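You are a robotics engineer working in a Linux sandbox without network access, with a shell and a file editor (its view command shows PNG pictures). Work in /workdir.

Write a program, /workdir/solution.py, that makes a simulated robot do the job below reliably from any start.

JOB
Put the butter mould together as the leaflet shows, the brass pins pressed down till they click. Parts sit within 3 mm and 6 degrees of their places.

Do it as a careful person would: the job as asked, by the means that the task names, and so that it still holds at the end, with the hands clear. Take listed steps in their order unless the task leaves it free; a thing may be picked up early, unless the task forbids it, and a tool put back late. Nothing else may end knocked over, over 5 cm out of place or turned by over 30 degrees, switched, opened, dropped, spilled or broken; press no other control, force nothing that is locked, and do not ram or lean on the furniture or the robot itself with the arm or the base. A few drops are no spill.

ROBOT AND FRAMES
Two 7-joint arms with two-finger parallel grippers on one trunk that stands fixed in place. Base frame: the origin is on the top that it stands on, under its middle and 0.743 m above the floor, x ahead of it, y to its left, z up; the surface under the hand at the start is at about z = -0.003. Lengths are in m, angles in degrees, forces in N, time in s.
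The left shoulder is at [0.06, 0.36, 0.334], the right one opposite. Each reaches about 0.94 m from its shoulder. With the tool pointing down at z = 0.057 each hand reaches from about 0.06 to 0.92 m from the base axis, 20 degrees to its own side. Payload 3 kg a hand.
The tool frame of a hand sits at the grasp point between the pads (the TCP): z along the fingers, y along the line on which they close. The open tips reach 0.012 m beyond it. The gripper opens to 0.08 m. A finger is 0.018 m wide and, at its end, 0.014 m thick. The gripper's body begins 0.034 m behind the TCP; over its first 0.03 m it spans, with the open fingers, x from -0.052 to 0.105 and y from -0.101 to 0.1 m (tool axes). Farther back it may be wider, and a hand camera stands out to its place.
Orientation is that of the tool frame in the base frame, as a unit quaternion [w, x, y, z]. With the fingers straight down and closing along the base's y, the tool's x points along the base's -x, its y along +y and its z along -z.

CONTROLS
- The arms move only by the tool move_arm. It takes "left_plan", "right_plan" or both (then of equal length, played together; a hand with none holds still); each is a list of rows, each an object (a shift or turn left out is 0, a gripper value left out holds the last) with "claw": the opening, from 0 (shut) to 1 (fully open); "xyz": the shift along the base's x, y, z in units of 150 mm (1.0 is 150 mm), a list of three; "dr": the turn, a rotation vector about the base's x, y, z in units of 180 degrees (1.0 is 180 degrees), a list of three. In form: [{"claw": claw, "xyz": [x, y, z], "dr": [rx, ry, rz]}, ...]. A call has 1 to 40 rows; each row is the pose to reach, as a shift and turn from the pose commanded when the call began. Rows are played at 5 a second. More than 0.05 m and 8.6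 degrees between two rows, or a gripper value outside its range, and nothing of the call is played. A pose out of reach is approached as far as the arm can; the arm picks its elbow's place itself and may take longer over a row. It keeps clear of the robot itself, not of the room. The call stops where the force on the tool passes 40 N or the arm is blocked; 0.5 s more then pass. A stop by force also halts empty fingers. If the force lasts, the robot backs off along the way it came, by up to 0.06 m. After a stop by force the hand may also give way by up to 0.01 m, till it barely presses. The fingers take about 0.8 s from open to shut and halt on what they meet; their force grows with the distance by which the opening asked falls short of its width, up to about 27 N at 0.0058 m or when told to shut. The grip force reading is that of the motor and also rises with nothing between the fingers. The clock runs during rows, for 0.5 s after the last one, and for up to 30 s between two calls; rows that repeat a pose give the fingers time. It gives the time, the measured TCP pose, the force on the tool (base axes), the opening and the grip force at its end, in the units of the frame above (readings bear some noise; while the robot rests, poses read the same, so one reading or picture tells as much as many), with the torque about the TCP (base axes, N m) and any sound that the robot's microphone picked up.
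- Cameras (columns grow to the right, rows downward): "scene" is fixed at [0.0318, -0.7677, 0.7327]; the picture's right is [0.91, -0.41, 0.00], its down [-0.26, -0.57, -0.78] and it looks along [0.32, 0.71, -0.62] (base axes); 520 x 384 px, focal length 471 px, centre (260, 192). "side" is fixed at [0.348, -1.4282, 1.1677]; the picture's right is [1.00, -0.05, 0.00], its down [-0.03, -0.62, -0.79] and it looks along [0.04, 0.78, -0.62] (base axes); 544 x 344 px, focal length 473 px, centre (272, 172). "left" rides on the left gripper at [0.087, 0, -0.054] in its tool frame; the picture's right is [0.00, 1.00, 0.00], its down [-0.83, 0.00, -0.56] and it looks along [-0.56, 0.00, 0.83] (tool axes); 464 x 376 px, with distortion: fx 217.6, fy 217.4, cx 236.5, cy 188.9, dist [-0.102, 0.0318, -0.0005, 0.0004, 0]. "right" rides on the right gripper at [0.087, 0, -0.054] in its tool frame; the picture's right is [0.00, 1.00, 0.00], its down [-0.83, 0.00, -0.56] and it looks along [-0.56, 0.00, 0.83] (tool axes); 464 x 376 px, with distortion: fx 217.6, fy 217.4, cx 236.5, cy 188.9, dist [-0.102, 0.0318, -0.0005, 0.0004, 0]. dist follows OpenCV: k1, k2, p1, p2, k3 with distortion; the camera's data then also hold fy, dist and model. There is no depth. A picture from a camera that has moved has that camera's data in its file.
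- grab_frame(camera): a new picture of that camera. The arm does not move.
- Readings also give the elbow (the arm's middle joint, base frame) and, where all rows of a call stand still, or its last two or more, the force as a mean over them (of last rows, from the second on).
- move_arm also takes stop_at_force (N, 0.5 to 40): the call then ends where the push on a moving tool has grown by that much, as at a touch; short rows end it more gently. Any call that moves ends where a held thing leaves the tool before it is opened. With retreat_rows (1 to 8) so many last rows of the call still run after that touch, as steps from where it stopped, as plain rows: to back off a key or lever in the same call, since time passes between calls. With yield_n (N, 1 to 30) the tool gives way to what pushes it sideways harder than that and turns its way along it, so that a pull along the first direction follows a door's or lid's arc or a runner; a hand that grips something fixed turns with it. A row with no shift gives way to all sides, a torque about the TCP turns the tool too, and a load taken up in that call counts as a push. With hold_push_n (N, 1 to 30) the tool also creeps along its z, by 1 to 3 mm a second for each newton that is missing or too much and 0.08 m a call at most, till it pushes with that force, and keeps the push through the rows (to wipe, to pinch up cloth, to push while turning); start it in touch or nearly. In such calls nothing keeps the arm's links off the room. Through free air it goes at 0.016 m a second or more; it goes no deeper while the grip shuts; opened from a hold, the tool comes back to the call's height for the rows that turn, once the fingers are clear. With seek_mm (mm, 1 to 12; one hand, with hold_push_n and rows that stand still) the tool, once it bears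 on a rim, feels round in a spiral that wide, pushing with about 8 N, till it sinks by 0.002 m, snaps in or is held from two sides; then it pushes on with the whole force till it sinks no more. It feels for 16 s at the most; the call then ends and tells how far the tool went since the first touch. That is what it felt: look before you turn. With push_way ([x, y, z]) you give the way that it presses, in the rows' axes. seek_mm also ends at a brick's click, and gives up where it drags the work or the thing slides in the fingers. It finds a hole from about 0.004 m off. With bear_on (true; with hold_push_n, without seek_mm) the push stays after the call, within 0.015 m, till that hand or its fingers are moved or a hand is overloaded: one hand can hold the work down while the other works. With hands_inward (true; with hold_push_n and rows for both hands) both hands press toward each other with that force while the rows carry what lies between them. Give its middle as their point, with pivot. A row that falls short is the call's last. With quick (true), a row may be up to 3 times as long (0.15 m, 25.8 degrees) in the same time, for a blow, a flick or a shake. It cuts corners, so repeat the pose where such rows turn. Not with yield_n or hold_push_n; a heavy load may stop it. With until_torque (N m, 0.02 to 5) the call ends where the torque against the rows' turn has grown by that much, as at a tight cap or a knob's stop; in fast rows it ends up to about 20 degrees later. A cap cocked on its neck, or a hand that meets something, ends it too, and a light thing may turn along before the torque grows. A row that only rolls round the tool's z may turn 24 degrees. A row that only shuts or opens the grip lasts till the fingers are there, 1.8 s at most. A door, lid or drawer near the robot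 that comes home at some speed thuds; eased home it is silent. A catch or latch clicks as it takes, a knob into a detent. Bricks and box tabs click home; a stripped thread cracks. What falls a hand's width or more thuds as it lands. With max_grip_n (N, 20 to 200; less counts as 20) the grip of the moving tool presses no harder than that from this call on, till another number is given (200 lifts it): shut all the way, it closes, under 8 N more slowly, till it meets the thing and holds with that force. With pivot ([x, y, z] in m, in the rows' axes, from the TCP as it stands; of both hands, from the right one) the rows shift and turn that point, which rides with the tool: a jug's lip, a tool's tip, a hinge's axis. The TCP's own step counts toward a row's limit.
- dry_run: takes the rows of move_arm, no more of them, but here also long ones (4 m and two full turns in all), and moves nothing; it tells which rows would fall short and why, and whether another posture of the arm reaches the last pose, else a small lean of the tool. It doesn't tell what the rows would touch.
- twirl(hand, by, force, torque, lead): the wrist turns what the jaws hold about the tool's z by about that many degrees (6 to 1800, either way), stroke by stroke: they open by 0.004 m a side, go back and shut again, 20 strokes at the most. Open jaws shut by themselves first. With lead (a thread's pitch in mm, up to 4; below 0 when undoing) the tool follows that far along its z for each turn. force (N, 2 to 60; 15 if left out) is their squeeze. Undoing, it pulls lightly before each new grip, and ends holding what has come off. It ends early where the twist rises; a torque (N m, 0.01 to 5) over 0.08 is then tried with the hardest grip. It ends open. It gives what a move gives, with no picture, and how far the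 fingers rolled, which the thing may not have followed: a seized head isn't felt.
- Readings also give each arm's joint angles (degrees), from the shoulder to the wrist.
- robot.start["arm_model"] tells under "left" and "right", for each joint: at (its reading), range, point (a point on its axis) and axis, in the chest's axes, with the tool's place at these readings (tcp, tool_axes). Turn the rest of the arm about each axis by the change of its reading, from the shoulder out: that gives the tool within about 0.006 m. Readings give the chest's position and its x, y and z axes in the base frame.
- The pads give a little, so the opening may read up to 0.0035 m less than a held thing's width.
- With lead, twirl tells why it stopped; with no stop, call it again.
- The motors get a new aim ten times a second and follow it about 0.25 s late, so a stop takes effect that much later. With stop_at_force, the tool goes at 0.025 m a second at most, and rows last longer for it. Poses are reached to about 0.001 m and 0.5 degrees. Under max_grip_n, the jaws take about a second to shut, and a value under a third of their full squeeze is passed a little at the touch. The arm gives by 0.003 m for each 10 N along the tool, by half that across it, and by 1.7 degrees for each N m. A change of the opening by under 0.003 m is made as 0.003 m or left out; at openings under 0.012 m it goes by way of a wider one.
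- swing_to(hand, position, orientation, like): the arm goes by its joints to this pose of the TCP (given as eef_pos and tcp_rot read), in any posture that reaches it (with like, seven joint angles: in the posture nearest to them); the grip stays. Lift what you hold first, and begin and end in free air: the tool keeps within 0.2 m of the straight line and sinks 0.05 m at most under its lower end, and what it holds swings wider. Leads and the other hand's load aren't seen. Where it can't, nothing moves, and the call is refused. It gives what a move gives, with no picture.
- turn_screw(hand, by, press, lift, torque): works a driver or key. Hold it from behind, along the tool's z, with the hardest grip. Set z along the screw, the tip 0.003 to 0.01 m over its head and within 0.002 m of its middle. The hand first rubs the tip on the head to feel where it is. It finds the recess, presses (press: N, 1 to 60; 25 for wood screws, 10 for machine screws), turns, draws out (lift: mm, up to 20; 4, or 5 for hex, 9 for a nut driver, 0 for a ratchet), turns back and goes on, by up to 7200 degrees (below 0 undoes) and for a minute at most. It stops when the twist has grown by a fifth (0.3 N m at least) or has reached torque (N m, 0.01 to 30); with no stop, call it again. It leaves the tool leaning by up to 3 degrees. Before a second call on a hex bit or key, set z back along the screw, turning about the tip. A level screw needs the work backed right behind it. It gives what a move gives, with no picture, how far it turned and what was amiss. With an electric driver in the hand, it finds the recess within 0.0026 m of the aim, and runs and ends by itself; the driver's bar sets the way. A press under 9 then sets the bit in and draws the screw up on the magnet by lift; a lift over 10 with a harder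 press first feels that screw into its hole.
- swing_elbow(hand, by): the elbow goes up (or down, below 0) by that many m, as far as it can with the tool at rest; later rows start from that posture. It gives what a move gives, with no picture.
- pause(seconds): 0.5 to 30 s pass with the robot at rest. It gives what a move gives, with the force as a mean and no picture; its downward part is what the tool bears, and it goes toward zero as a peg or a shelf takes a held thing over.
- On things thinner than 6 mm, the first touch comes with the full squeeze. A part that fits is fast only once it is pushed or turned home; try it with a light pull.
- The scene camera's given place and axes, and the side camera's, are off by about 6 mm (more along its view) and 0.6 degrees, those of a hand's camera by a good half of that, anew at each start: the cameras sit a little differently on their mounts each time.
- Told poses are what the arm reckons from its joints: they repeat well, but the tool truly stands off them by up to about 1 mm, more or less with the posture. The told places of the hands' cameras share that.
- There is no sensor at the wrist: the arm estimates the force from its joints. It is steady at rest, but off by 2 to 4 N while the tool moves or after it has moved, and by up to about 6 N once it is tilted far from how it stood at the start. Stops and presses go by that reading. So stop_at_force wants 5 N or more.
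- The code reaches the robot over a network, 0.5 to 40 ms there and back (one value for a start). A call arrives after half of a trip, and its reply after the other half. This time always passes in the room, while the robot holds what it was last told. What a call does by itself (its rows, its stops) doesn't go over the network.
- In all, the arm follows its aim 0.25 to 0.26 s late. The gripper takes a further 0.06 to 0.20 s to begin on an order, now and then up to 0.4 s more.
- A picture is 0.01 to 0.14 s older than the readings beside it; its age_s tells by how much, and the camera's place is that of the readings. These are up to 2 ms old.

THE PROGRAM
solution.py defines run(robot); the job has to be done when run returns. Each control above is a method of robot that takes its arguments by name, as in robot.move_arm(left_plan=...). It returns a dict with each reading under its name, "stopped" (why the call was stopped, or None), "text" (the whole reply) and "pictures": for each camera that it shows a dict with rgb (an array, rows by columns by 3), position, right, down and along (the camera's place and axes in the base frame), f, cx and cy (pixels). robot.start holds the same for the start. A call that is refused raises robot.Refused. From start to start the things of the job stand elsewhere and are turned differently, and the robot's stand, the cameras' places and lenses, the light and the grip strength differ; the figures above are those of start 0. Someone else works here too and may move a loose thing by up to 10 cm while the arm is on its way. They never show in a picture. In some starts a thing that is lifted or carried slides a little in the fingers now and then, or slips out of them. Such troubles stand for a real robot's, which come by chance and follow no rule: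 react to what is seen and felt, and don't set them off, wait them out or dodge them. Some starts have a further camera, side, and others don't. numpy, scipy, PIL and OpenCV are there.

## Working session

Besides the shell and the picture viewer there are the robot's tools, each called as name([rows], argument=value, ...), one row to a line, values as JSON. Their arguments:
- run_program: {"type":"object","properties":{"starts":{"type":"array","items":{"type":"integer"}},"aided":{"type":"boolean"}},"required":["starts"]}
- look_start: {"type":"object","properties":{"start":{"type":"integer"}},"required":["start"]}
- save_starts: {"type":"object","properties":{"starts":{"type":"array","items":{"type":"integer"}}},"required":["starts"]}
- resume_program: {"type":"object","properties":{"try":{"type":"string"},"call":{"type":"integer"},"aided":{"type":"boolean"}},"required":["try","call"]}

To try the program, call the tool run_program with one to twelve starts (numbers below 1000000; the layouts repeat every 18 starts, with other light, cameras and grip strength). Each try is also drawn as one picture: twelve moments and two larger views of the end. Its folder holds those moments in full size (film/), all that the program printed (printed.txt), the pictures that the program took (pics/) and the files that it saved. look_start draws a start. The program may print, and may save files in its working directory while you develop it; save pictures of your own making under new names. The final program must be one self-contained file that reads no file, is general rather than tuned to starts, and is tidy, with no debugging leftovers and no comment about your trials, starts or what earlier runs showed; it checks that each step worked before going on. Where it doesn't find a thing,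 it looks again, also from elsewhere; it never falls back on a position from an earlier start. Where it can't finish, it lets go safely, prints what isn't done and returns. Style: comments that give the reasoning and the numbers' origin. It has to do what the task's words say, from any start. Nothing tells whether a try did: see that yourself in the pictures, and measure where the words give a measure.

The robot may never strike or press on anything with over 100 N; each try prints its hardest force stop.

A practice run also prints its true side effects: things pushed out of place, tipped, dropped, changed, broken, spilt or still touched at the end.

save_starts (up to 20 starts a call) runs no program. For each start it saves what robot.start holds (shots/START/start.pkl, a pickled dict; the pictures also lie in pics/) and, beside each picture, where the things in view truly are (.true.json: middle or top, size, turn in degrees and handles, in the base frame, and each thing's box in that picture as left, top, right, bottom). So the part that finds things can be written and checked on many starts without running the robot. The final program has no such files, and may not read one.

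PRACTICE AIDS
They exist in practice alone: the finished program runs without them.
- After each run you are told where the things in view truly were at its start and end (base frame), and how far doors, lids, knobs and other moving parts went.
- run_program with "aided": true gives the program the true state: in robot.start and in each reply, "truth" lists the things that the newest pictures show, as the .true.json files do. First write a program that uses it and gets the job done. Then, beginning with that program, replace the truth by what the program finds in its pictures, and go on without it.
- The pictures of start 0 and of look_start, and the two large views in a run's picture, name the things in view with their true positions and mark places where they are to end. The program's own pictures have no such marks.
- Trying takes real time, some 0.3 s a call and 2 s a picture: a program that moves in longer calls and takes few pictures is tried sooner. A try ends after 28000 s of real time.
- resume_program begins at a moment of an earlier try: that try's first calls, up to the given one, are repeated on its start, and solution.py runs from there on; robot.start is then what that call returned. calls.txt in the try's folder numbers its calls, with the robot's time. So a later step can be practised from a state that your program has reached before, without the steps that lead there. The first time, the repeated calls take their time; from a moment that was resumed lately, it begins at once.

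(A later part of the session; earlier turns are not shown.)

```bash
cd /workdir && sed -n 1,335p src/e_job.py
```

```text
# ---------------------------------------------------------------------------
# The job
# ---------------------------------------------------------------------------

HOVER = 0.12  # straight moves begin this far over a grip or seat: more than a pin's length
SPARE = 0.016  # the fingers open this much wider than the part
TOUCH = 8  # N; twice the error of the force reading
CATCH = 0.006  # a pin meets its catch this far from home
PRESS = 31  # N; a push fit takes up to about 25, and the force reading may be off by 6
# Where to try a seat, in mm along and across the pads; the slots catch a part about 1 mm each way.
PECKS = [(0, 0), (0.3, 0), (-1.5, 0), (1.5, 0), (-3, 0), (3, 0), (0, -1.5), (0, 1.5)]
# A part that touches down within so many mm of home is in (6 if not listed). On its slot's
# rim the block or a side stops at least 3.5 mm short, a pin on its catch 6 and beside its hole 14.
HOME = {BLOCK: 2.5, SIDE: 2.2, PIN: 10.5}
DETOUR = 5  # setting a part down to grip it anew costs as much as the most awkward direct grasp
# In the table's frame: its top, the walls' beams 2 cm behind it and 8 cm to its left, and the bench to its right.
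ROOM = boxes_around([cuboid(3000, 3000, (-100, 0)), cuboid((435, 900), 3000, (0, 2000)),
                     cuboid(3000, (765, 1200), (0, 2000)), cuboid((-100, 900), (-2000, -830), (0, 350))])

# One carry: who takes which part how, and where on which support it goes; postures are those at HOVER.
Carry = namedtuple("Carry", "cost arm part grasp width start support spot end")
# The part stays in its slot and serves to drag what it sits in to the spot.
Drag = namedtuple("Drag", "cost arm part grasp width start spot")
# The shut fingertips, set on the part or behind it, slide it by the shift.
Nudge = namedtuple("Nudge", "cost arm part tool start shift on_top")


def is_at(part, seat):
    """The job allows 3 mm and 6 degrees; a little of that is left for the error of measuring."""
    return any(not differs(seat @ E, part.local, 2.5 * MM, 5) for E in equal_turns(part.shape))


class Job:
    def __init__(self, robot):
        self.robot, readings = robot, dict(robot.start)
        self.arms = self.left, self.right = [Arm(robot, hand, readings) for hand in ("left", "right")]
        self.feet = joined([STAND] + [arm.chain.foot for arm in self.arms])
        self.scene = Scene()
        self.room = None  # boxes in the table's frame, once that is found
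        self.base = None
        self.doubtful = {}  # things that have to be looked for before going on, and where
        self.origins = {}  # for each part that was taken: the parent, pose and freedom that it had
        self.seated = []
        self.confirmed = set()  # things that a search has found, and that have not been touched since
        self.unpressed = set()  # pins that stand on their catch
        self.chance = np.random.default_rng(0)

    # -- getting about ------------------------------------------------------

    def other(self, arm):
        return self.left if arm is self.right else self.right

    def load(self, arm):
        return next((thing for thing in self.scene.things if thing.parent is arm), None)

    def on_tool(self, arm):
        part = self.load(arm)
        return joined([hand_boxes(arm.opening)] + ([moved(part.local, part.shape.boxes)] if part else []))

    def obstacles(self, arm, other_links=None, without=None):
        """All that the arm could hit. Of the other arm, which can make way, maybe only the first links."""
        # The robot's own guard keeps a hand about 1 cm off the other arm and over 3 cm off the feet.
        groups = [STAND, grown(some(self.other(arm).boxes, 0, other_links), 0.01)]
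        groups += [grown(each.chain.foot, 0.035) for each in self.arms]
        groups += [grown(some(self.other(arm).boxes, 0, 1), 0.025)]  # its shoulder, however that is turned
        groups += [thing.boxes for thing in self.scene.things if thing.parent is not arm and thing is not without]
        return joined(groups + ([moved(self.scene.table.T, self.room)] if self.room else []))

    def rate(self, arm, targets, obstacles):
        """Postures for these tool poses, and their costs; 4 cm of room are wanted."""
        q, cost = arm.chain.best(targets)
        possible = np.isfinite(cost)
        room = arm.chain.room(q[possible], self.on_tool(arm), obstacles)
        cost[possible] += np.where(room > 0, 150 * np.maximum(0.04 - room, 0), np.inf)
        cost[possible] += abs(q[possible] - arm.joints).max(1) / 4
        return np.nan_to_num(q), cost + arm.aversion(targets)

    def swing(self, arm, goal):
        arm.swing(goal, self.on_tool(arm), self.obstacles(arm))

    def park(self, arm, keep_clear):
        """Hold the hand away from the table's middle and the other arm, the shoulder turned off these boxes.

        An empty hand goes high. A load stays low and over the table, where a fall would do no harm.
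        """
        other, outward, loaded = self.other(arm), np.sign(arm.chain.shoulder[1]), bool(self.load(arm))
        places = np.array(list(itertools.product(range(-70, 161, 10), (0.3, 0.38, 0.46, 0.54, 0.62),
                                                 (0.24, 0.3) if loaded else (0.45, 0.55, 0.65, 0.75))))
        targets = np.array([arm.out(*place * (outward, 1, 1)) @ DOWN for place in places])
        q, cost = self.rate(arm, targets, joined([self.obstacles(arm), grown(keep_clear, 0.025)]))
        on_table = apply(inv(self.scene.table.T), targets[:, :3, 3])[:, :2]
        cost += 15 * np.maximum(0.5 - norm(on_table, axis=1), 0)
        cost += 15 * np.maximum(0.85 - norm(targets[:, :2, 3] - other.chain.shoulder[:2], axis=1), 0)
        cost += 100 * loaded * np.maximum(abs(on_table) - TABLE / 2 + 0.17, 0).sum(1)
        cost += abs(q[:, 0]) / 2 + 8 * np.maximum(places[:, 1] - 0.46, 0)
        shoulders = some(arm.chain.boxes(q, self.on_tool(arm)), 1, 5)
        cost -= 300 * clearance(shoulders, joined([keep_clear, other.boxes]), 0.04)
        if np.isinf(cost.min()):
            raise Setback(f"the {arm.hand} arm cannot make way")
        self.swing(arm, q[cost.argmin()])
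        arm.parked = True

    def make_way(self, arm, goal):
        """Get the other arm out of the way of this posture, and of going down from there."""
        other, (T, size) = self.other(arm), arm.chain.boxes(goal, self.on_tool(arm))
        wanted = joined([Boxes(raised(T[0], -depth), size) for depth in (0, HOVER)])

        def gap():
            return clearance(moved(pose()[None], some(other.boxes, 1)), wanted)[0]

        if not other.parked or gap() < 0.03:
            with suppress(Setback):
                self.park(other, wanted)
        if gap() < 0.008:
            raise arm.failure(arm.chain.forward(goal)[0], "has the other one in its way")

    def travel(self, arm, goal):
        self.make_way(arm, goal)
        self.swing(arm, goal)

    # -- looking ------------------------------------------------------------

    def picture(self, arm):
        arm.readings.update(self.robot.pause(seconds=0.5))  # pictures lag the readings, so come to rest first
        picture = self.robot.grab_frame(camera=arm.hand)["pictures"][arm.hand]
        return View(picture, arm.mount, joined([self.feet, self.left.boxes, self.right.boxes]))

    def look_at(self, point, distance, arms, slant=0, heading=None):
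        """A picture of the point by the best placed of the arms; the heading counts from its bearing."""
        penalty = abs(STANCES[:, 1] - slant) / 15 + 4 * (STANCES[:, 2] - 1)
        if heading is not None:
            penalty += abs((STANCES[:, 0] - heading + 180) % 360 - 180) / 30
        options = []
        for arm in arms:
            q, cost = self.rate(arm, arm.stances(point, distance), self.obstacles(arm, 1))
            options += zip(cost + penalty, q, itertools.repeat(arm))
        cost, q, arm = min(options, key=lambda option: option[0])
        if np.isfinite(cost):
            with suppress(Setback):  # the callers make do with fewer pictures
                self.travel(arm, q)
                return [self.picture(arm)]
        return []

    def look_across(self, arm):
        """A picture of the arm's load by the other hand, as nearly as may be along the line that the fingers close on.

        It shows what their own camera hardly can: how the part has pivoted between them.
        """
        other, part = self.other(arm), self.load(arm)
        point = apply(part.T, part.shape.middle / 2)
        targets = other.stances(point, 0.2)
        q, cost = self.rate(other, targets, self.obstacles(other))
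        cost += 8 * (1 - abs((targets @ CAMERA)[:, :3, 2] @ arm.T[:3, 1])) + 4 * (STANCES[:, 2] - 1)
        sights = moved(other.stances(point, 0) @ CAMERA, capsule((0, 0, 0), (0, 0, -0.2), 5 * MM))
        cost[clearance(sights, arm.boxes) < 0] += 8
        views = []
        if np.isfinite(cost.min()):
            with suppress(Setback):
                self.swing(other, q[cost.argmin()])
                views.append(self.picture(other))
            self.make_way(arm, arm.joints)
        return views

    def overview(self, heading=None):
        """Four pictures along the table; from 0.42 m each shows about 0.8 x 0.5 m."""
        stations = ((self.right, -0.45), (self.right, -0.1), (self.left, 0.4), (self.left, 0.1))
        views = []
        for arm, y in stations:
            point = apply(self.scene.table.T, (0, y, 0))
            views += self.look_at(point, 0.42, [arm], 0, heading) or self.look_at(point, 0.42, self.arms, 0, heading)
        return views

    def survey(self, attempt):
        """Find the table and all things, and calibrate the cameras on them."""
        scene, right = self.scene, self.right
        for arm in self.arms:
            arm.move(raised(arm.T, max(0.42 - arm.T[2, 3], 0)))  # well above the leaflet
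        views = [self.picture(arm) for arm in self.arms]
        # Till the walls are known only the right arm swings, drawn in over the table.
        bearing = np.clip(right.bearing(right.T[:3, 3]), -40, 40)
        for heading in np.array([90, 35, -30]) + 10 * attempt:
            target = right.out(bearing, 0.36, 0.45) @ turn("z", heading - bearing) @ turn("y", 10) @ DOWN
            q, cost = self.rate(right, target[None], self.obstacles(right))
            if np.isfinite(cost[0]):
                self.swing(right, q[0])
                views.append(self.picture(right))
        scene.things = []
        fill = scene.find_table(views)
        note('table', fill, to_vector(scene.table.T))  #DEV
        if fill < 0.15:
            raise Setback("the table was not found")
        centre = scene.table.T[:3, 3]

        def discover(shape, freedom, enough):
            thing = Thing(shape, scene.table, pose(), freedom)
            scene.things += [thing] + [Thing(part, thing, slot, SLOTTED) for part, slot in RACKS.get(shape, ())]
            match = scene.find(thing, views, centre, TABLE[1] / 2)
            note('discover', thing, match, np.round([r[0] for r in scene.results], 2))  #DEV
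            if match < enough:
                raise Setback(f"the {shape.name} was not found")
            thing.freedom = LYING
            return thing

        # Till the things are known, keep above the tallest of them, the leaflet.
        self.room = joined([ROOM, boxes_around([cuboid(*TABLE / MM, (0, 270))])])
        views += self.overview(None if attempt == 0 else 120 * attempt)
        scene.find_table(views)
        leaflet = discover(LEAFLET, LYING + play((0, 0, 2), 0), 0.15)  # its top does not show against the wall
        self.room = joined([ROOM, boxes_around([cuboid(*TABLE / MM, (0, 115))])])  # the next tallest are the pins
        note('table', to_vector(scene.table.T))  #DEV
        self.base = discover(BASE, LYING + play((0, 0, 10), 0), SEEN)
        for arm, heading in itertools.product(self.arms, (-70, 70)):
            views += self.look_at(self.base.middle, 0.27, [arm], 24, heading)
        unknowns = [scene.table, self.left.mount, self.right.mount]
        scene.adjust(views, unknowns + [self.base], (12, 8, 5, 3, 2))
        if scene.match([self.base], views)[0] < SURE:
            raise Setback("the pictures do not agree on the base")
        scene.adjust(views, [leaflet], (12, 8, 5, 3))
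        for shape in (LONG_DRAINER, SHORT_DRAINER, PRESSER, BLOCK, YOKE, YOKE):
            discover(shape, LYING, SEEN)
        scene.adjust(views, unknowns + scene.things[1:], (5, 3, 2, 2))
        scene.find(leaflet, views, centre, TABLE[1] / 2)  # surer now that all else is accounted for
        for thing in scene.things[1:]:
            scene.check_grooves(thing, views[5:])
            if thing.parent is scene.table and scene.match(scene.group(thing), views)[0] < SEEN:
                self.doubt(thing)  # it may have been moved between the pictures
        self.room = ROOM
        note('calibrated', *unknowns, *scene.things)  #DEV

    def observe(self, arm, wanted):
        """Take a picture; measure the arm's load and the wanted thing, and notice what was moved."""
        scene, view, part = self.scene, self.picture(arm), self.load(arm)
        if part:
            self.check_grip(arm)
            scene.follow(part, [view])
        found = wanted is scene.table or scene.track(wanted, view)
        for thing in scene.things:
            if thing.parent is scene.table and thing is not wanted and thing.shape is not LEAFLET:
                match, count = scene.match(scene.group(thing), [view])
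                if count > 50 and match < 0.3:
                    scene.track(thing, view)
        if not found and wanted not in self.confirmed:  # one poor picture does not outweigh a search
            raise self.doubt(wanted, Setback(f"the {wanted.shape.name} is not where it was"))
        return view

    def doubt(self, thing, setback=None):
        self.doubtful[thing] = thing.middle
        return setback

    def unseat(self, part):
        """Strike a part off as not done, and with it a pin that has not clicked: that may have pushed it aside."""
        for pin in self.unpressed - {part}:
            self.seated.remove(pin)
            self.doubt(pin)
        self.seated.remove(part)
        self.unpressed.clear()

    def seek(self, thing, centre, last_round=False):
        """Look for a thing from up to six sides; if it is not there, all over the table, and closely again."""
        scene, views, before = self.scene, [], (thing.parent, thing.rest, thing.freedom)
        arms = [arm for arm in self.arms if not self.load(arm)]
        for headings, enough in (((-30, 90), GOOD), ((150, 30, -90, -150), SEEN)):
            for heading in headings:  # the angles vary, so that a second search sees more than the first
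                views += self.look_at(centre, 0.26, arms, 24, heading + self.chance.uniform(-15, 15))
            if len(views) < 2:
                continue
            thing.put(*before)
            scene.adjust(views, [other for other in scene.things if other.parent is scene.table], (4, 2))
            scene.adjust(views, [other for other in scene.things if other.parent not in self.arms], (2, 2))
            stays = scene.match([thing], views)[0]
            note('stays', thing, stays)  #DEV
            fitted = (thing.parent, thing.local, thing.freedom)
            match = scene.locate(thing, views, centre, 0.3) if stays < GOOD else 0
            if match < max(stays + 0.08, enough):
                thing.put(*fitted)
            elif thing in self.seated and (thing.parent is not self.base or not is_at(thing, before[1])):
                self.unseat(thing)
            if max(stays, match - 0.1 * (len(views) < 3)) > enough:
                for other in scene.things:  # what has it knocked over?
                    match, count = scene.match([other], views)
                    if match < 0.3 and count > 40 * len(views) and other.shape not in (PIN, LEAFLET):
                        note('knocked', other, match, count)  #DEV
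                        self.doubt(other)
                return
        if not last_round:
            scene.locate(thing, views + self.overview(), scene.table.T[:3, 3], TABLE[1] / 2)
            centre = thing.middle
            thing.put(*before)
            return self.seek(thing, centre, True)
        if thing not in self.seated:
            raise Setback(f"the {thing.shape.name} was not found")
        print(f"Felt, but not confirmed by sight: the seat of a {thing.shape.name}.")

    # -- planning -----------------------------------------------------------

    def reach(self, arm, part, T, tools, widths):
        """For the part at T, the cost of each grasp (infinite if not possible) and its posture at HOVER."""
        around, itself = self.obstacles(arm, 1, part), moved(T, part.shape.boxes)
        obstacles = joined([around, itself])
        targets, lifts = T @ tools, np.array([raised(pose(), height) for height in (0, HOVER / 2, HOVER)])
        costs, postures = np.full(len(tools), np.inf), np.zeros((len(tools), 7))
        from_above = (targets[:, 2, 2] < 0.1) & (abs(targets[:, 2, 1]) < 0.35)
        for width in np.unique(widths.round(4)):
            hand = hand_boxes(min(width + SPARE, 0.08) if width else 0)
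            index = np.flatnonzero(from_above & (widths.round(4) == width))
            index = index[clearance(moved(targets[index], hand), obstacles, MM) > 0]
            index = index[clearance(moved(targets[index], hand_boxes(width - 2 * MM)), around, MM) > 0]
            if not len(index):
                continue
            q, cost = arm.chain.inverse((lifts @ targets[index, None]).reshape(-1, 4, 4))
            q, cost = q.reshape(len(index), 3, -1, 7), cost.reshape(len(index), 3, -1).max(1)
            for _ in range(4):  # the cheapest postures in turn, till one has room
                rows = np.flatnonzero(np.isfinite(cost.min(1)) & np.isinf(costs[index]))
                best = cost[rows].argmin(1)
                room = arm.chain.room(q[rows, :, best].reshape(-1, 7), hand, obstacles).reshape(-1, 3)
                cramped = 50 * np.maximum(0.04 - room[:, 2], 0)  # up there, only the robot and the walls are near
                costs[index[rows]] = np.where(room.min(1) > 0, cost[rows, best] + cramped, np.inf)
                postures[index[rows]], cost[rows, best] = q[rows, 2, best], np.inf
        # A hand that leans by over 30 degrees sees less and less of what is under it, and nothing with its camera below.
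        lean, blind = np.maximum(targets[:, 2, 2] + 0.87, 0), (targets @ CAMERA)[:, 2, 2] > -0.2
        return costs + 4 * lean + 3 * blind + arm.aversion(targets), postures

    def surroundings(self, thing):
        return joined([other.boxes for other in self.scene.things if not other.rides_on(thing)] + [self.feet])

    def free_places(self, part):
        """Places on the table in front of the robot and 9 cm clear of all things, the handiest first."""
        places = np.array([pose((x, y, 0)) for x in np.arange(-0.3, 0.31, 0.03) for y in np.arange(-0.57, 0.58, 0.03)])
        T = self.scene.table.T @ places
        clear = clearance(moved(T, boxes_around([cuboid(0, 0, (0, 10))], 0.09)), self.surroundings(part)) > 0
        # An arm is at its best about 0.5 m from its shoulder, and of little use 0.22 m nearer or farther.
        off = np.array([norm(T[:, :2, 3] - arm.chain.shoulder[:2], axis=1) - 0.5 for arm in self.arms])
        good = clear & (T[:, 0, 3] > 0.15) & (abs(off).min(0) < 0.22)
        return places[good][norm(off, axis=0)[good].argsort()]
```

```bash
cd /workdir && sed -n 335,777p src/e_job.py
```

```text
    def plan(self, parts, seats):
        """The cheapest carry of one of the parts to a seat, or to a spot from where that is easy.

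        Where no hand has room at a part or at a seat, it is a shift of the part, its drainer or the mould.
        """
        shape, table = parts[0].shape, self.scene.table
        tools, widths, costs, plain = grasps(shape)
        if parts[0].parent in self.arms:  # only the grasp that it has will do for this carry
            part, arm = parts[0], parts[0].parent
            tools, widths, costs = np.r_[tools, [inv(part.local)]], np.r_[widths, arm.opening], np.r_[costs, 0]
            plain = np.r_[plain, False]
            takes = {(arm, part): (np.r_[np.full(len(costs) - 1, np.inf), 0], np.zeros((len(costs), 7)))}
        else:
            takes = {(arm, part): self.reach(arm, part, part.T, tools, widths) for arm in self.arms for part in parts}
            for part in parts:
                if all(np.isinf(takes[arm, part][0].min()) for arm in self.arms):
                    if part.parent is not table and part.T[2, 2] > 0.9:
                        return self.plan_drag(part.parent, part.rest, shape)
                    if all(np.isinf(take.min()) for take, _ in takes.values()):
                        return self.plan_nudge(part)

        def puts(support, spot):
            T, usable = support.T @ spot, widths
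            if shape is PIN and support is self.base:  # it goes in as far as its catch, held by its head
                T, usable = raised(T, CATCH), np.where(widths > 0.012, widths, np.nan)
            return {arm: self.reach(arm, parts[0], T, tools, usable) for arm in self.arms}

        def carries(support, spot, put, extra):
            for (arm, part), (take, starts) in takes.items():
                total = costs + take + put[arm][0] + extra
                k = total.argmin()
                yield Carry(total[k], arm, part, tools[k], widths[k], starts[k], support, spot, put[arm][1][k])

        options, seating = [], {arm: np.full(len(costs), np.inf if seats else 0) for arm in self.arms}
        for seat in seats:
            ways = [(seat @ E, puts(self.base, seat @ E)) for E in equal_turns(shape)]
            if all(np.isinf(put[arm][0].min()) for _, put in ways for arm in self.arms) and len(takes) > 1:
                return self.plan_drag(self.base, seat, shape)
            for spot, put in ways:
                options += carries(self.base, spot, put, 0)
                seating = {arm: np.minimum(seating[arm], put[arm][0]) for arm in self.arms}
        upright = all(part.T[2, 2] > 0.9 for part in parts) and shape is not PIN
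        rests = [rest @ E for rest in resting_poses(shape)[:1 if upright else None]
                 for E in equal_turns(shape)[:1 if shape is PIN or abs(rest[2, 2]) > 0.9 else None]]
        useful = plain | np.isfinite([take for take, _ in takes.values()] + list(seating.values())).any(0)
        widths, places, stops = np.where(useful, widths, np.nan), self.free_places(parts[0]), []
        for count in range(5):
            if not len(places) or any(option.cost < DETOUR + 2 + count * (0 if upright else DETOUR) for option in options):
                break
            spots = [places[0] @ turn("z", yaw) @ rest for rest in rests for yaw in range(0, 360, 60)]
            stops += [(spot, puts(table, spot)) for spot in spots]
            places = places[norm(places - places[0], axis=(1, 2)) > 0.12]
            onward = seating  # for each arm and grasp, the least cost from there to a seat
            for _ in range(3):  # turning a part over can take that many stops
                extras = [DETOUR + min((costs + put[arm][0] + onward[arm]).min() for arm in self.arms) for _, put in stops]
                for (_, put), extra in zip(stops, extras):
                    onward = {arm: np.minimum(onward[arm], put[arm][0] + extra) for arm in self.arms}
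            for (spot, put), extra in zip(stops, extras):
                options += carries(table, spot, put, extra)
        if any(np.isfinite(option.cost) for option in options):
            return min(options, key=lambda option: option.cost)
        if parts[0].parent is table:
            return self.plan_nudge(parts[0])
        raise Setback(f"no way was found to bring the {shape.name} to its seat")

    def plan_drag(self, support, slot, shape):
        """A drag of a drainer or the mould, by a part that sits in it, that makes room for a hand at the slot.

        It stays within 4 cm and 24 degrees of where it was found: the job allows 5 cm and 30.
        """
        table = self.scene.table
        handles = [t for t in self.scene.group(support) if t.shape in (BLOCK, SIDE, END, PIN) and t.T[2, 2] > 0.995]
        shifts = [np.zeros(3)] + [turn("z", a)[:3, 0] * r for a in range(0, 360, 20) for r in (0.02, 0.04)]
        drags = [pose(shift) @ turn("z", a) for shift in shifts for a in range(-24, 25, 12)]
        untried = [drag for drag in drags if all(differs(drag, done, 0.01, 6) for done in support.drags)]
        spots = support.local @ inv(support.drags[-1]) @ untried
        others = self.surroundings(support)
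        gaps = clearance(moved(table.T @ np.r_[spots, [support.local]], support.shape.boxes), others)
        spots = spots[gaps[:-1] >= min(6 * MM, gaps[-1])]
        tools, widths, costs, _ = grasps(shape)
        upright = (costs == 0) & (tools[:, 2, 2] < -0.9)
        width = widths[upright].min()
        hands = [moved(table.T @ spots @ slot @ tool, hand_boxes(width + SPARE))
                 for tool in tools[upright & (widths < width + MM)]]
        room = np.max([clearance(hand, joined([others, moved(table.T, ROOM)]), 0.2) for hand in hands], 0)
        for spot in spots[np.argsort(-room)[:12]]:
            options, before = [], (support.rest, support.offset)
            for part, arm in itertools.product(handles, self.arms):
                tools, widths, costs, _ = grasps(part.shape)
                take, starts = self.reach(arm, part, part.T, tools, widths)
                support.put(table, spot, LYING)
                put, ends = self.reach(arm, part, part.T, tools, widths)
                support.rest, support.offset = before
                total = costs + take + put + 20 * part.shape.is_round  # a pin cannot steer
                total[abs(starts - ends).max(1) > 1] = np.inf  # no change of posture under way
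                k = total.argmin()
                options.append(Drag(total[k], arm, part, tools[k], widths[k], starts[k], spot))
            if any(np.isfinite(option.cost) for option in options):
                return min(options, key=lambda option: option.cost)
        raise Setback(f"there is no room for a hand at the {support.shape.name}")

    def plan_nudge(self, part):
        """A slide of a loose part by 2 to 8 cm (farther, it may stray): to where it can be gripped, or towards room."""
        free = KDTree((self.scene.table.T @ self.free_places(part))[:, :3, 3] - part.middle)
        others, (tools, widths, costs, _), ways = self.surroundings(part), grasps(part.shape), []
        for angle in range(0, 360, 15):
            shifts = np.outer(np.arange(9) * 0.01, turn("z", angle)[:3, 0])
            gaps = clearance(moved(np.array([pose(shift) for shift in shifts]), part.boxes), others)
            count = np.sum(np.minimum.accumulate(gaps) > min(gaps[0], 0) - 3 * MM)
            if count > 2:
                k = 2 + (gaps + norm(shifts, axis=1) / 4)[2:count].argmax()
                takes = [costs + self.reach(arm, part, pose(shifts[k]) @ part.T, tools, widths)[0] for arm in self.arms]
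                ways.append((min(np.min(takes), 8) + 30 * (free.query(shifts[k])[0] - gaps[k]), angle, shifts[k]))
        tips, costs = touches(0, 14, 27, 40, 55)
        fingers, steps, options = some(hand_boxes(0), 0, 6), np.arange(0, 0.12, 0.002), []
        for worth, _, shift in sorted(ways):
            if any(option.cost < worth + 3 for option in options):
                break
            for on_top, back in ((True, np.array([0, 0, 1])), (False, -unit(shift))):
                # Each way of holding the hand, backed off from the part's middle till it is just clear of it.
                tools = np.array([pose(part.middle + back * step) for step in steps]) @ tips[:, None]
                clear = clearance(moved(tools.reshape(-1, 4, 4), fingers), part.boxes, 0.01).reshape(len(tips), -1) > MM
                tools = inv(part.T) @ tools[np.arange(len(tips)), clear.argmax(1)]
                # Under the tips, a round part would roll, and one that lies on something would drag that along.
                extra = worth + (8 * (part.shape.is_round or part.parent is not self.scene.table) if on_top else 2)
                for arm in self.arms:
                    (first, starts), (last, ends) = (self.reach(arm, part, T, tools, 0 * costs)
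                                                     for T in (part.T, pose(shift) @ part.T))
                    total = np.where(abs(starts - ends).max(1) < 1, costs + first + last + extra, np.inf)
                    k = total.argmin()
                    options.append(Nudge(total[k], arm, part, part.T @ tools[k], starts[k], shift, on_top))
        if all(np.isinf(option.cost) for option in options):
            raise Setback(f"no hand can get at the {part.shape.name}")
        return min(options, key=lambda option: option.cost)

    # -- handling -----------------------------------------------------------

    def check_grip(self, arm):
        """Notice that the load has left the fingers: no part is thinner than 7 mm."""
        part = self.load(arm)
        if part and arm.opening < 0.005:
            self.doubtful[part] = np.r_[part.middle[:2], 0.04]  # about half the mould's height
            self.confirmed.clear()
            part.put(*self.origins[part])  # it may well have fallen back there
            raise Setback(f"the {part.shape.name} slipped out of the fingers")

    def grip(self, carry):
        arm, part, scene = carry.arm, carry.part, self.scene
        ground, planned = part if part.parent is scene.table else part.parent, part.T
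        self.travel(arm, carry.start)
        opening = min(carry.width + SPARE, 0.08)
        arm.set_opening(opening)
        for height in (0.05, 0.03):  # at 0.03 the fingertips are still over the part
            view = self.observe(arm, ground)
            if part is not ground:
                scene.adjust([view], [ground, part], (4, 3, 2))
            scene.check_grooves(part, [view])
            match, count = scene.match([part], [view])
            note('aim', part, match, count)  #DEV
            if match < 0.25 and count > 30:
                raise self.doubt(part, arm.failure(part.T @ carry.grasp, f"does not see the {part.shape.name}"))
            target = part.T @ carry.grasp
            if (differs(planned, part.T, 0.012, 8)
                    or clearance(moved(target[None], hand_boxes(opening)), self.obstacles(arm, 0)) < -4 * MM):
                raise Setback(f"things near the {part.shape.name} have been moved")
            arm.rehearse(target)
            arm.move(raised(target, height), 0.015)
        arm.move(target, 0.005, stop_at_force=TOUCH)
        if differs(arm.T, target, 3 * MM, 3):
            raise self.doubt(part, arm.failure(target, f"met something on the way to the {part.shape.name}"))
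        arm.set_opening(0)
        if abs(arm.opening - carry.width) > 0.0045:  # the pads give by up to 3.5 mm
            arm.set_opening(opening)
            raise self.doubt(part, arm.failure(target, f"missed the {part.shape.name}"))

    def ungrip(self, arm):
        """Open and rise; where a yoke's leg is over a finger, draw the fingers out first."""
        arm.set_opening(arm.opening + SPARE)
        rising = moved(np.array([raised(arm.T, height) for height in (0.015, 0.03, 0.05)]), hand_boxes(arm.opening))
        if clearance(rising, self.obstacles(arm, 0)).min() < -3 * MM:
            arm.move(arm.T @ pose((0, 0, -0.045)), 0.005, stop_at_force=2 * TOUCH)
        arm.move(raised(arm.T, 0.06), 0.01)

    def drag(self, carry):
        """Slide what the part sits in over the table to the spot."""
        arm, support, table = carry.arm, carry.part.parent, self.scene.table
        self.grip(carry)
        hold, home = inv(support.T) @ arm.T, support.local @ inv(support.drags[-1])
        target = table.T @ carry.spot @ hold
        arm.move(raised(target, (arm.T - target)[2, 3]), 0.002, stop_at_force=2 * TOUCH)
        support.put(table, inv(table.T) @ arm.T @ inv(hold), LYING)
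        support.drags.append(inv(home) @ support.local)
        self.ungrip(arm)
        self.observe(arm, support)
        support.drags[-1] = inv(home) @ support.local  # it has some play on the part

    def nudge(self, nudge):
        arm = nudge.arm
        self.travel(arm, nudge.start)
        arm.rehearse(nudge.tool)
        arm.set_opening(0)
        arm.move(raised(nudge.tool, -0.01 * nudge.on_top), 0.004, stop_at_force=TOUCH)
        how = {"hold_push_n": TOUCH, "push_way": [0, 0, -1]} if nudge.on_top else {"stop_at_force": TOUCH}
        arm.move(pose(nudge.shift) @ arm.T, 0.004, **how)
        arm.failures.append(nudge.tool)  # should the part have stayed, another way is tried
        self.doubtful[nudge.part] = nudge.part.middle + nudge.shift

    def take(self, carry):
        arm, part = carry.arm, carry.part
        self.grip(carry)
        # The pads centre the part as planned; along them it stays as the hand has met it.
        error = to_vector(inv(arm.T) @ part.T @ carry.grasp) * (1, 0, 1, 0, 1, 0)
        self.origins[part] = (part.parent, part.local, part.freedom)
        part.put(arm, from_vector(error) @ inv(carry.grasp), HELD)
        arm.move(raised(arm.T, 0.03), 0.005)  # gently out of its slot
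        arm.move(raised(arm.T, HOVER - 0.03), 0.015)
        self.check_grip(arm)

    def aim(self, arm, view, again):
        """Settle how the load hangs over the mould, by a second picture if one will not do, and check the mould."""
        scene, part, views = self.scene, self.load(arm), [view]
        if again or arm.T[2, 2] > -0.7 or scene.match([part], views)[0] < GOOD:
            views += self.look_across(arm)
            self.check_grip(arm)
            scene.adjust(views, [self.base] + views[1:], (4, 3, 2))
            scene.follow(part, views)
            note('across', len(views), part, self.base, views[-1], views[-1].T[:3, 2] @ arm.T[:3, 1], scene.match([part], views[-1:]))  #DEV
        self.inspect(views)

    def lead_in(self, part, spot):
        """Poses, in the seat's frame, that a part passes on its way home. The last is 4 mm too deep."""
        if part.shape is SIDE:
            # One end first: that end, 8 mm lower than the other, dips in with 2 mm
            # to spare and slides up to the slot's end, which lines up the other.
            return [place_mm(x, 0, 6.3) @ turn("y", 2.7) for x in (-2, 0.8)] + [place_mm(0.6, 0, -4)]
        if part.shape is PIN:
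            # Through the yoke's hole, where that is; then the pin draws the loose yoke over the base's hole.
            holes = [(inv(spot) @ yoke.local)[:2, 3] / MM for yoke in self.seated if yoke.shape is YOKE]
            return [place_mm(*min(holes, key=norm), z) for z in (90, 62)] + [place_mm(0, 0, z) for z in (30, -4)]
        return [place_mm(0, 0, -4)]

    def put(self, carry):
        """Lower the load into its spot till it touches. If that is too early, lift, look and aim again."""
        arm, part, support, spot = carry.arm, carry.part, carry.support, carry.spot
        planned, seating = support.T, support is self.base
        self.travel(arm, carry.end)

        def over(height, lead=pose()):
            T = raised(support.T @ spot @ lead @ inv(part.local), height)
            return pose(np.cross(T[:3, 1], (0, 0, along * MM)) + T[:3, 1] * across * MM) @ T

        heights = np.arange(0.006, HOVER, 0.002)
        rising = moved(np.array([raised(support.T @ spot, h) for h in heights]), part.shape.boxes)
        entry = heights[np.argmax(clearance(rising, self.obstacles(arm, 0)) > 5 * MM)]
        for attempt, (along, across) in enumerate(PECKS[:1] + PECKS):
            view = self.observe(arm, support)
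            if differs(planned, support.T, 0.012, 5):
                raise Setback("the mould has been moved")
            if attempt and seating:
                self.aim(arm, view, attempt > 1)
            arm.rehearse(over(-4 * MM))
            arm.move(over(entry), 0.005, stop_at_force=2 * TOUCH)
            if attempt == 0:
                continue  # the deciding picture is the one from just above the spot
            arm.clicked = False
            self.confirmed.clear()
            for target in [over(0, lead) for lead in self.lead_in(part, spot)] if seating else [over(-4 * MM)]:
                arm.move(target, 0.002, stop_at_force=TOUCH)
                if arm.readings["stopped"] and part.shape is PIN:
                    break
            self.check_grip(arm)
            short = (arm.T - over(0))[2, 3]
            note('short', short * 1000, attempt, part)  #DEV
            if short < (HOME.get(part.shape, 6) if seating else 10) * MM:
                part.put(support, spot, SLOTTED if seating else LYING)
                return self.ungrip(arm)
            arm.move(raised(arm.T, entry - short), 0.01)
        raise arm.failure(arm.T, f"did not get the {part.shape.name} into its place")

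    def press(self, pin):
        """Press the pin down with the shut fingertips, harder step by step, till it clicks."""
        tips, costs = touches(0, 14, 27)
        tools = raised(tips, PIN.corners[:, 2].max())
        options = []
        for arm in self.arms:
            cost, q = self.reach(arm, pin, pin.T, raised(tools, CATCH), np.zeros(len(tools)))
            options += zip(cost + costs + abs(q - arm.joints).max(1), tools, q, itertools.repeat(arm))
        cost, tool, q, arm = min(options, key=lambda option: option[0])
        if np.isinf(cost):
            raise Setback("no hand has room to press the pin")
        self.travel(arm, q)
        self.inspect([self.observe(arm, self.base)])
        home = pin.T @ tool
        arm.rehearse(raised(home, -6 * MM))  # under the full push the arm's aim lies that low
        arm.set_opening(0)
        arm.move(raised(home, CATCH + 0.008), 0.015)
        arm.clicked, unloaded = False, arm.force
        arm.move(raised(home, -2 * MM), 0.002, stop_at_force=TOUCH)
        for _ in range(14):
            if arm.clicked or norm(arm.force - unloaded) > PRESS:
                break
            arm.move(raised(arm.T, -1.5 * MM), MM)
        proud = (arm.T - home)[2, 3]
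        note('press', arm.hand, arm.clicked, proud * 1000, to_vector(inv(DOWN) @ tool))  #DEV
        arm.move(raised(arm.T, 0.05), 0.01)
        arm.set_opening(0.05)
        if not arm.clicked and abs(proud) > CATCH / 2:
            if not 0 < proud < HOME[PIN] * MM:  # it is not in the base's hole after all
                self.unseat(pin)
                self.doubt(pin)
            raise arm.failure(home, "did not make the pin click")
        self.unpressed.remove(pin)

    def inspect(self, views, newest=None):
        """Doubt each part of the mould that could be out of place and does not show in it.

        Those are the newest, a side till a yoke holds it, and the yokes, which can slide along the sides.
        """
        yoked = any(part.shape is YOKE for part in self.seated)
        for part in self.seated:
            loose = part is newest or part.shape is YOKE or (part.shape is SIDE and not yoked)
            if loose and part not in self.confirmed:
                self.scene.adjust(views, [part], (5, 3, 2) if part.shape is YOKE else (2, 2))
                match, count = self.scene.match([part], views)
                if part is newest or match < SEEN: note('seat', part, match, count)  #DEV
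                if match < SEEN and (count > 30 * len(views) or part is newest):
                    self.doubt(part)
        if self.doubtful and not newest:
            raise Setback("a part of the mould seems to have moved")

    def rise(self):
        """Bring the hands straight up out of the work."""
        for arm in self.arms:
            missing = self.scene.table.T[2, 3] + 0.2 - arm.T[2, 3]
            if missing > 0.01:
                arm.move(raised(arm.T, min(missing, HOVER)), 0.02)

    def advance(self):
        """Clear up one doubt, or make one press, carry or shift towards the first step that is not done."""
        if self.doubtful:
            thing, centre = next(iter(self.doubtful.items()))
            self.seek(thing, centre)
            self.confirmed.add(thing)
            return self.doubtful.pop(thing)
        if self.unpressed:
            return self.press(*self.unpressed)
        shape, seats = self.missing()[0]
        for arm in self.arms:
            if self.load(arm) and self.load(arm).shape is not shape:  # an earlier step has come undone
                return self.let_go(arm)
        parts = [t for t in self.scene.things if t.shape is shape and t not in self.seated]
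        begun = [part for part in parts if part in self.origins]
        carry = self.plan([part for part in begun if part.parent in self.arms] or begun or parts, seats)
        arm, part = carry.arm, carry.part
        note('plan', arm.hand, part, carry.cost, type(carry).__name__, *((carry.shift, carry.on_top, carry.tool[2, 2]) if isinstance(carry, Nudge) else (carry.width, (part.T @ carry.grasp)[2, 2], (carry.spot @ carry.grasp)[2, 2], 'seat' if getattr(carry, 'support', 0) is self.base else 'TABLE', carry.spot[:3, 3], carry.spot[2, :3])))  #DEV
        if isinstance(carry, Drag):
            return self.drag(carry)
        if isinstance(carry, Nudge):
            return self.nudge(carry)
        if not self.load(arm):
            self.take(carry)
        self.put(carry)
        if carry.support is self.base:
            self.seated.append(part)
            if shape is not PIN:
                self.inspect([self.observe(arm, self.base)], part)
            elif not arm.clicked:
                self.unpressed.add(part)

    def persist(self, tries, step, *arguments):
        """Do a step, beginning it anew after a setback. The last try's setback is passed on."""
        for left in reversed(range(tries)):
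            try:
                return step(*arguments)
            except (Setback, self.robot.Refused) as setback:
                note('SETBACK', str(setback))  #DEV
                reason = setback
            try:
                for arm in self.arms:
                    self.check_grip(arm)
            except Setback as slip:
                reason = slip
            if not left:
                raise reason
            print(f"Setback: {reason}.")
            self.rise()

    def missing(self):
        """The leaflet's steps that are still to do, each with its empty seats."""
        steps = [(shape, [seat for seat in seats if not any(
            part.shape is shape and norm((part.rest - seat)[:3, 3]) < 0.01 for part in self.seated)])
            for shape, seats in STEPS]
        return [step for step in steps if step[1]]

    def assemble(self):
        for _ in range(70):  # ten parts, and room for detours and repairs
            if self.doubtful or self.unpressed or self.missing():
                self.persist(6, self.advance)
                self.rise()

    def let_go(self, arm):
        """Set a load down on a free spot, or else on whatever is under it."""
        with suppress(Setback, self.robot.Refused):
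            self.put(self.plan([self.load(arm)], []))
        if self.load(arm):
            arm.move(raised(arm.T, -arm.T[2, 3]), 0.005, stop_at_force=TOUCH)
            self.load(arm).hand_to(self.scene.table, LYING)
            self.ungrip(arm)
        self.rise()

    def finish(self):
        """Empty the hands and take them away from the mould."""
        for arm in self.arms:
            if self.load(arm):
                self.let_go(arm)
        self.rise()
        for arm in self.arms:
            with suppress(Setback):
                if not arm.parked:
                    self.park(arm, self.base.boxes)


def run(robot):
    job = Job(robot)
    for attempt in range(4):
        try:
            job.survey(attempt)
            break
        except (Setback, robot.Refused) as setback:
            print(f"Setback: {setback}.")
    else:
        print("Not done: nothing was put together, since not all things were found.")
        return
    if SURVEY_ONLY: return  #DEV
    try:
        job.assemble()
    except (Setback, robot.Refused) as setback:
        print(f"Giving up: {setback}.")
    job.finish()
    left = [f"placing the {shape.name}" for shape, _ in job.missing()] + ["pressing a pin home" for _ in job.unpressed]
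    left += [f"checking the {thing.shape.name}" for thing in job.doubtful if thing in job.seated]
    print(f"Not done: {', '.join(left)}." if left else "The butter mould is put together.")
```

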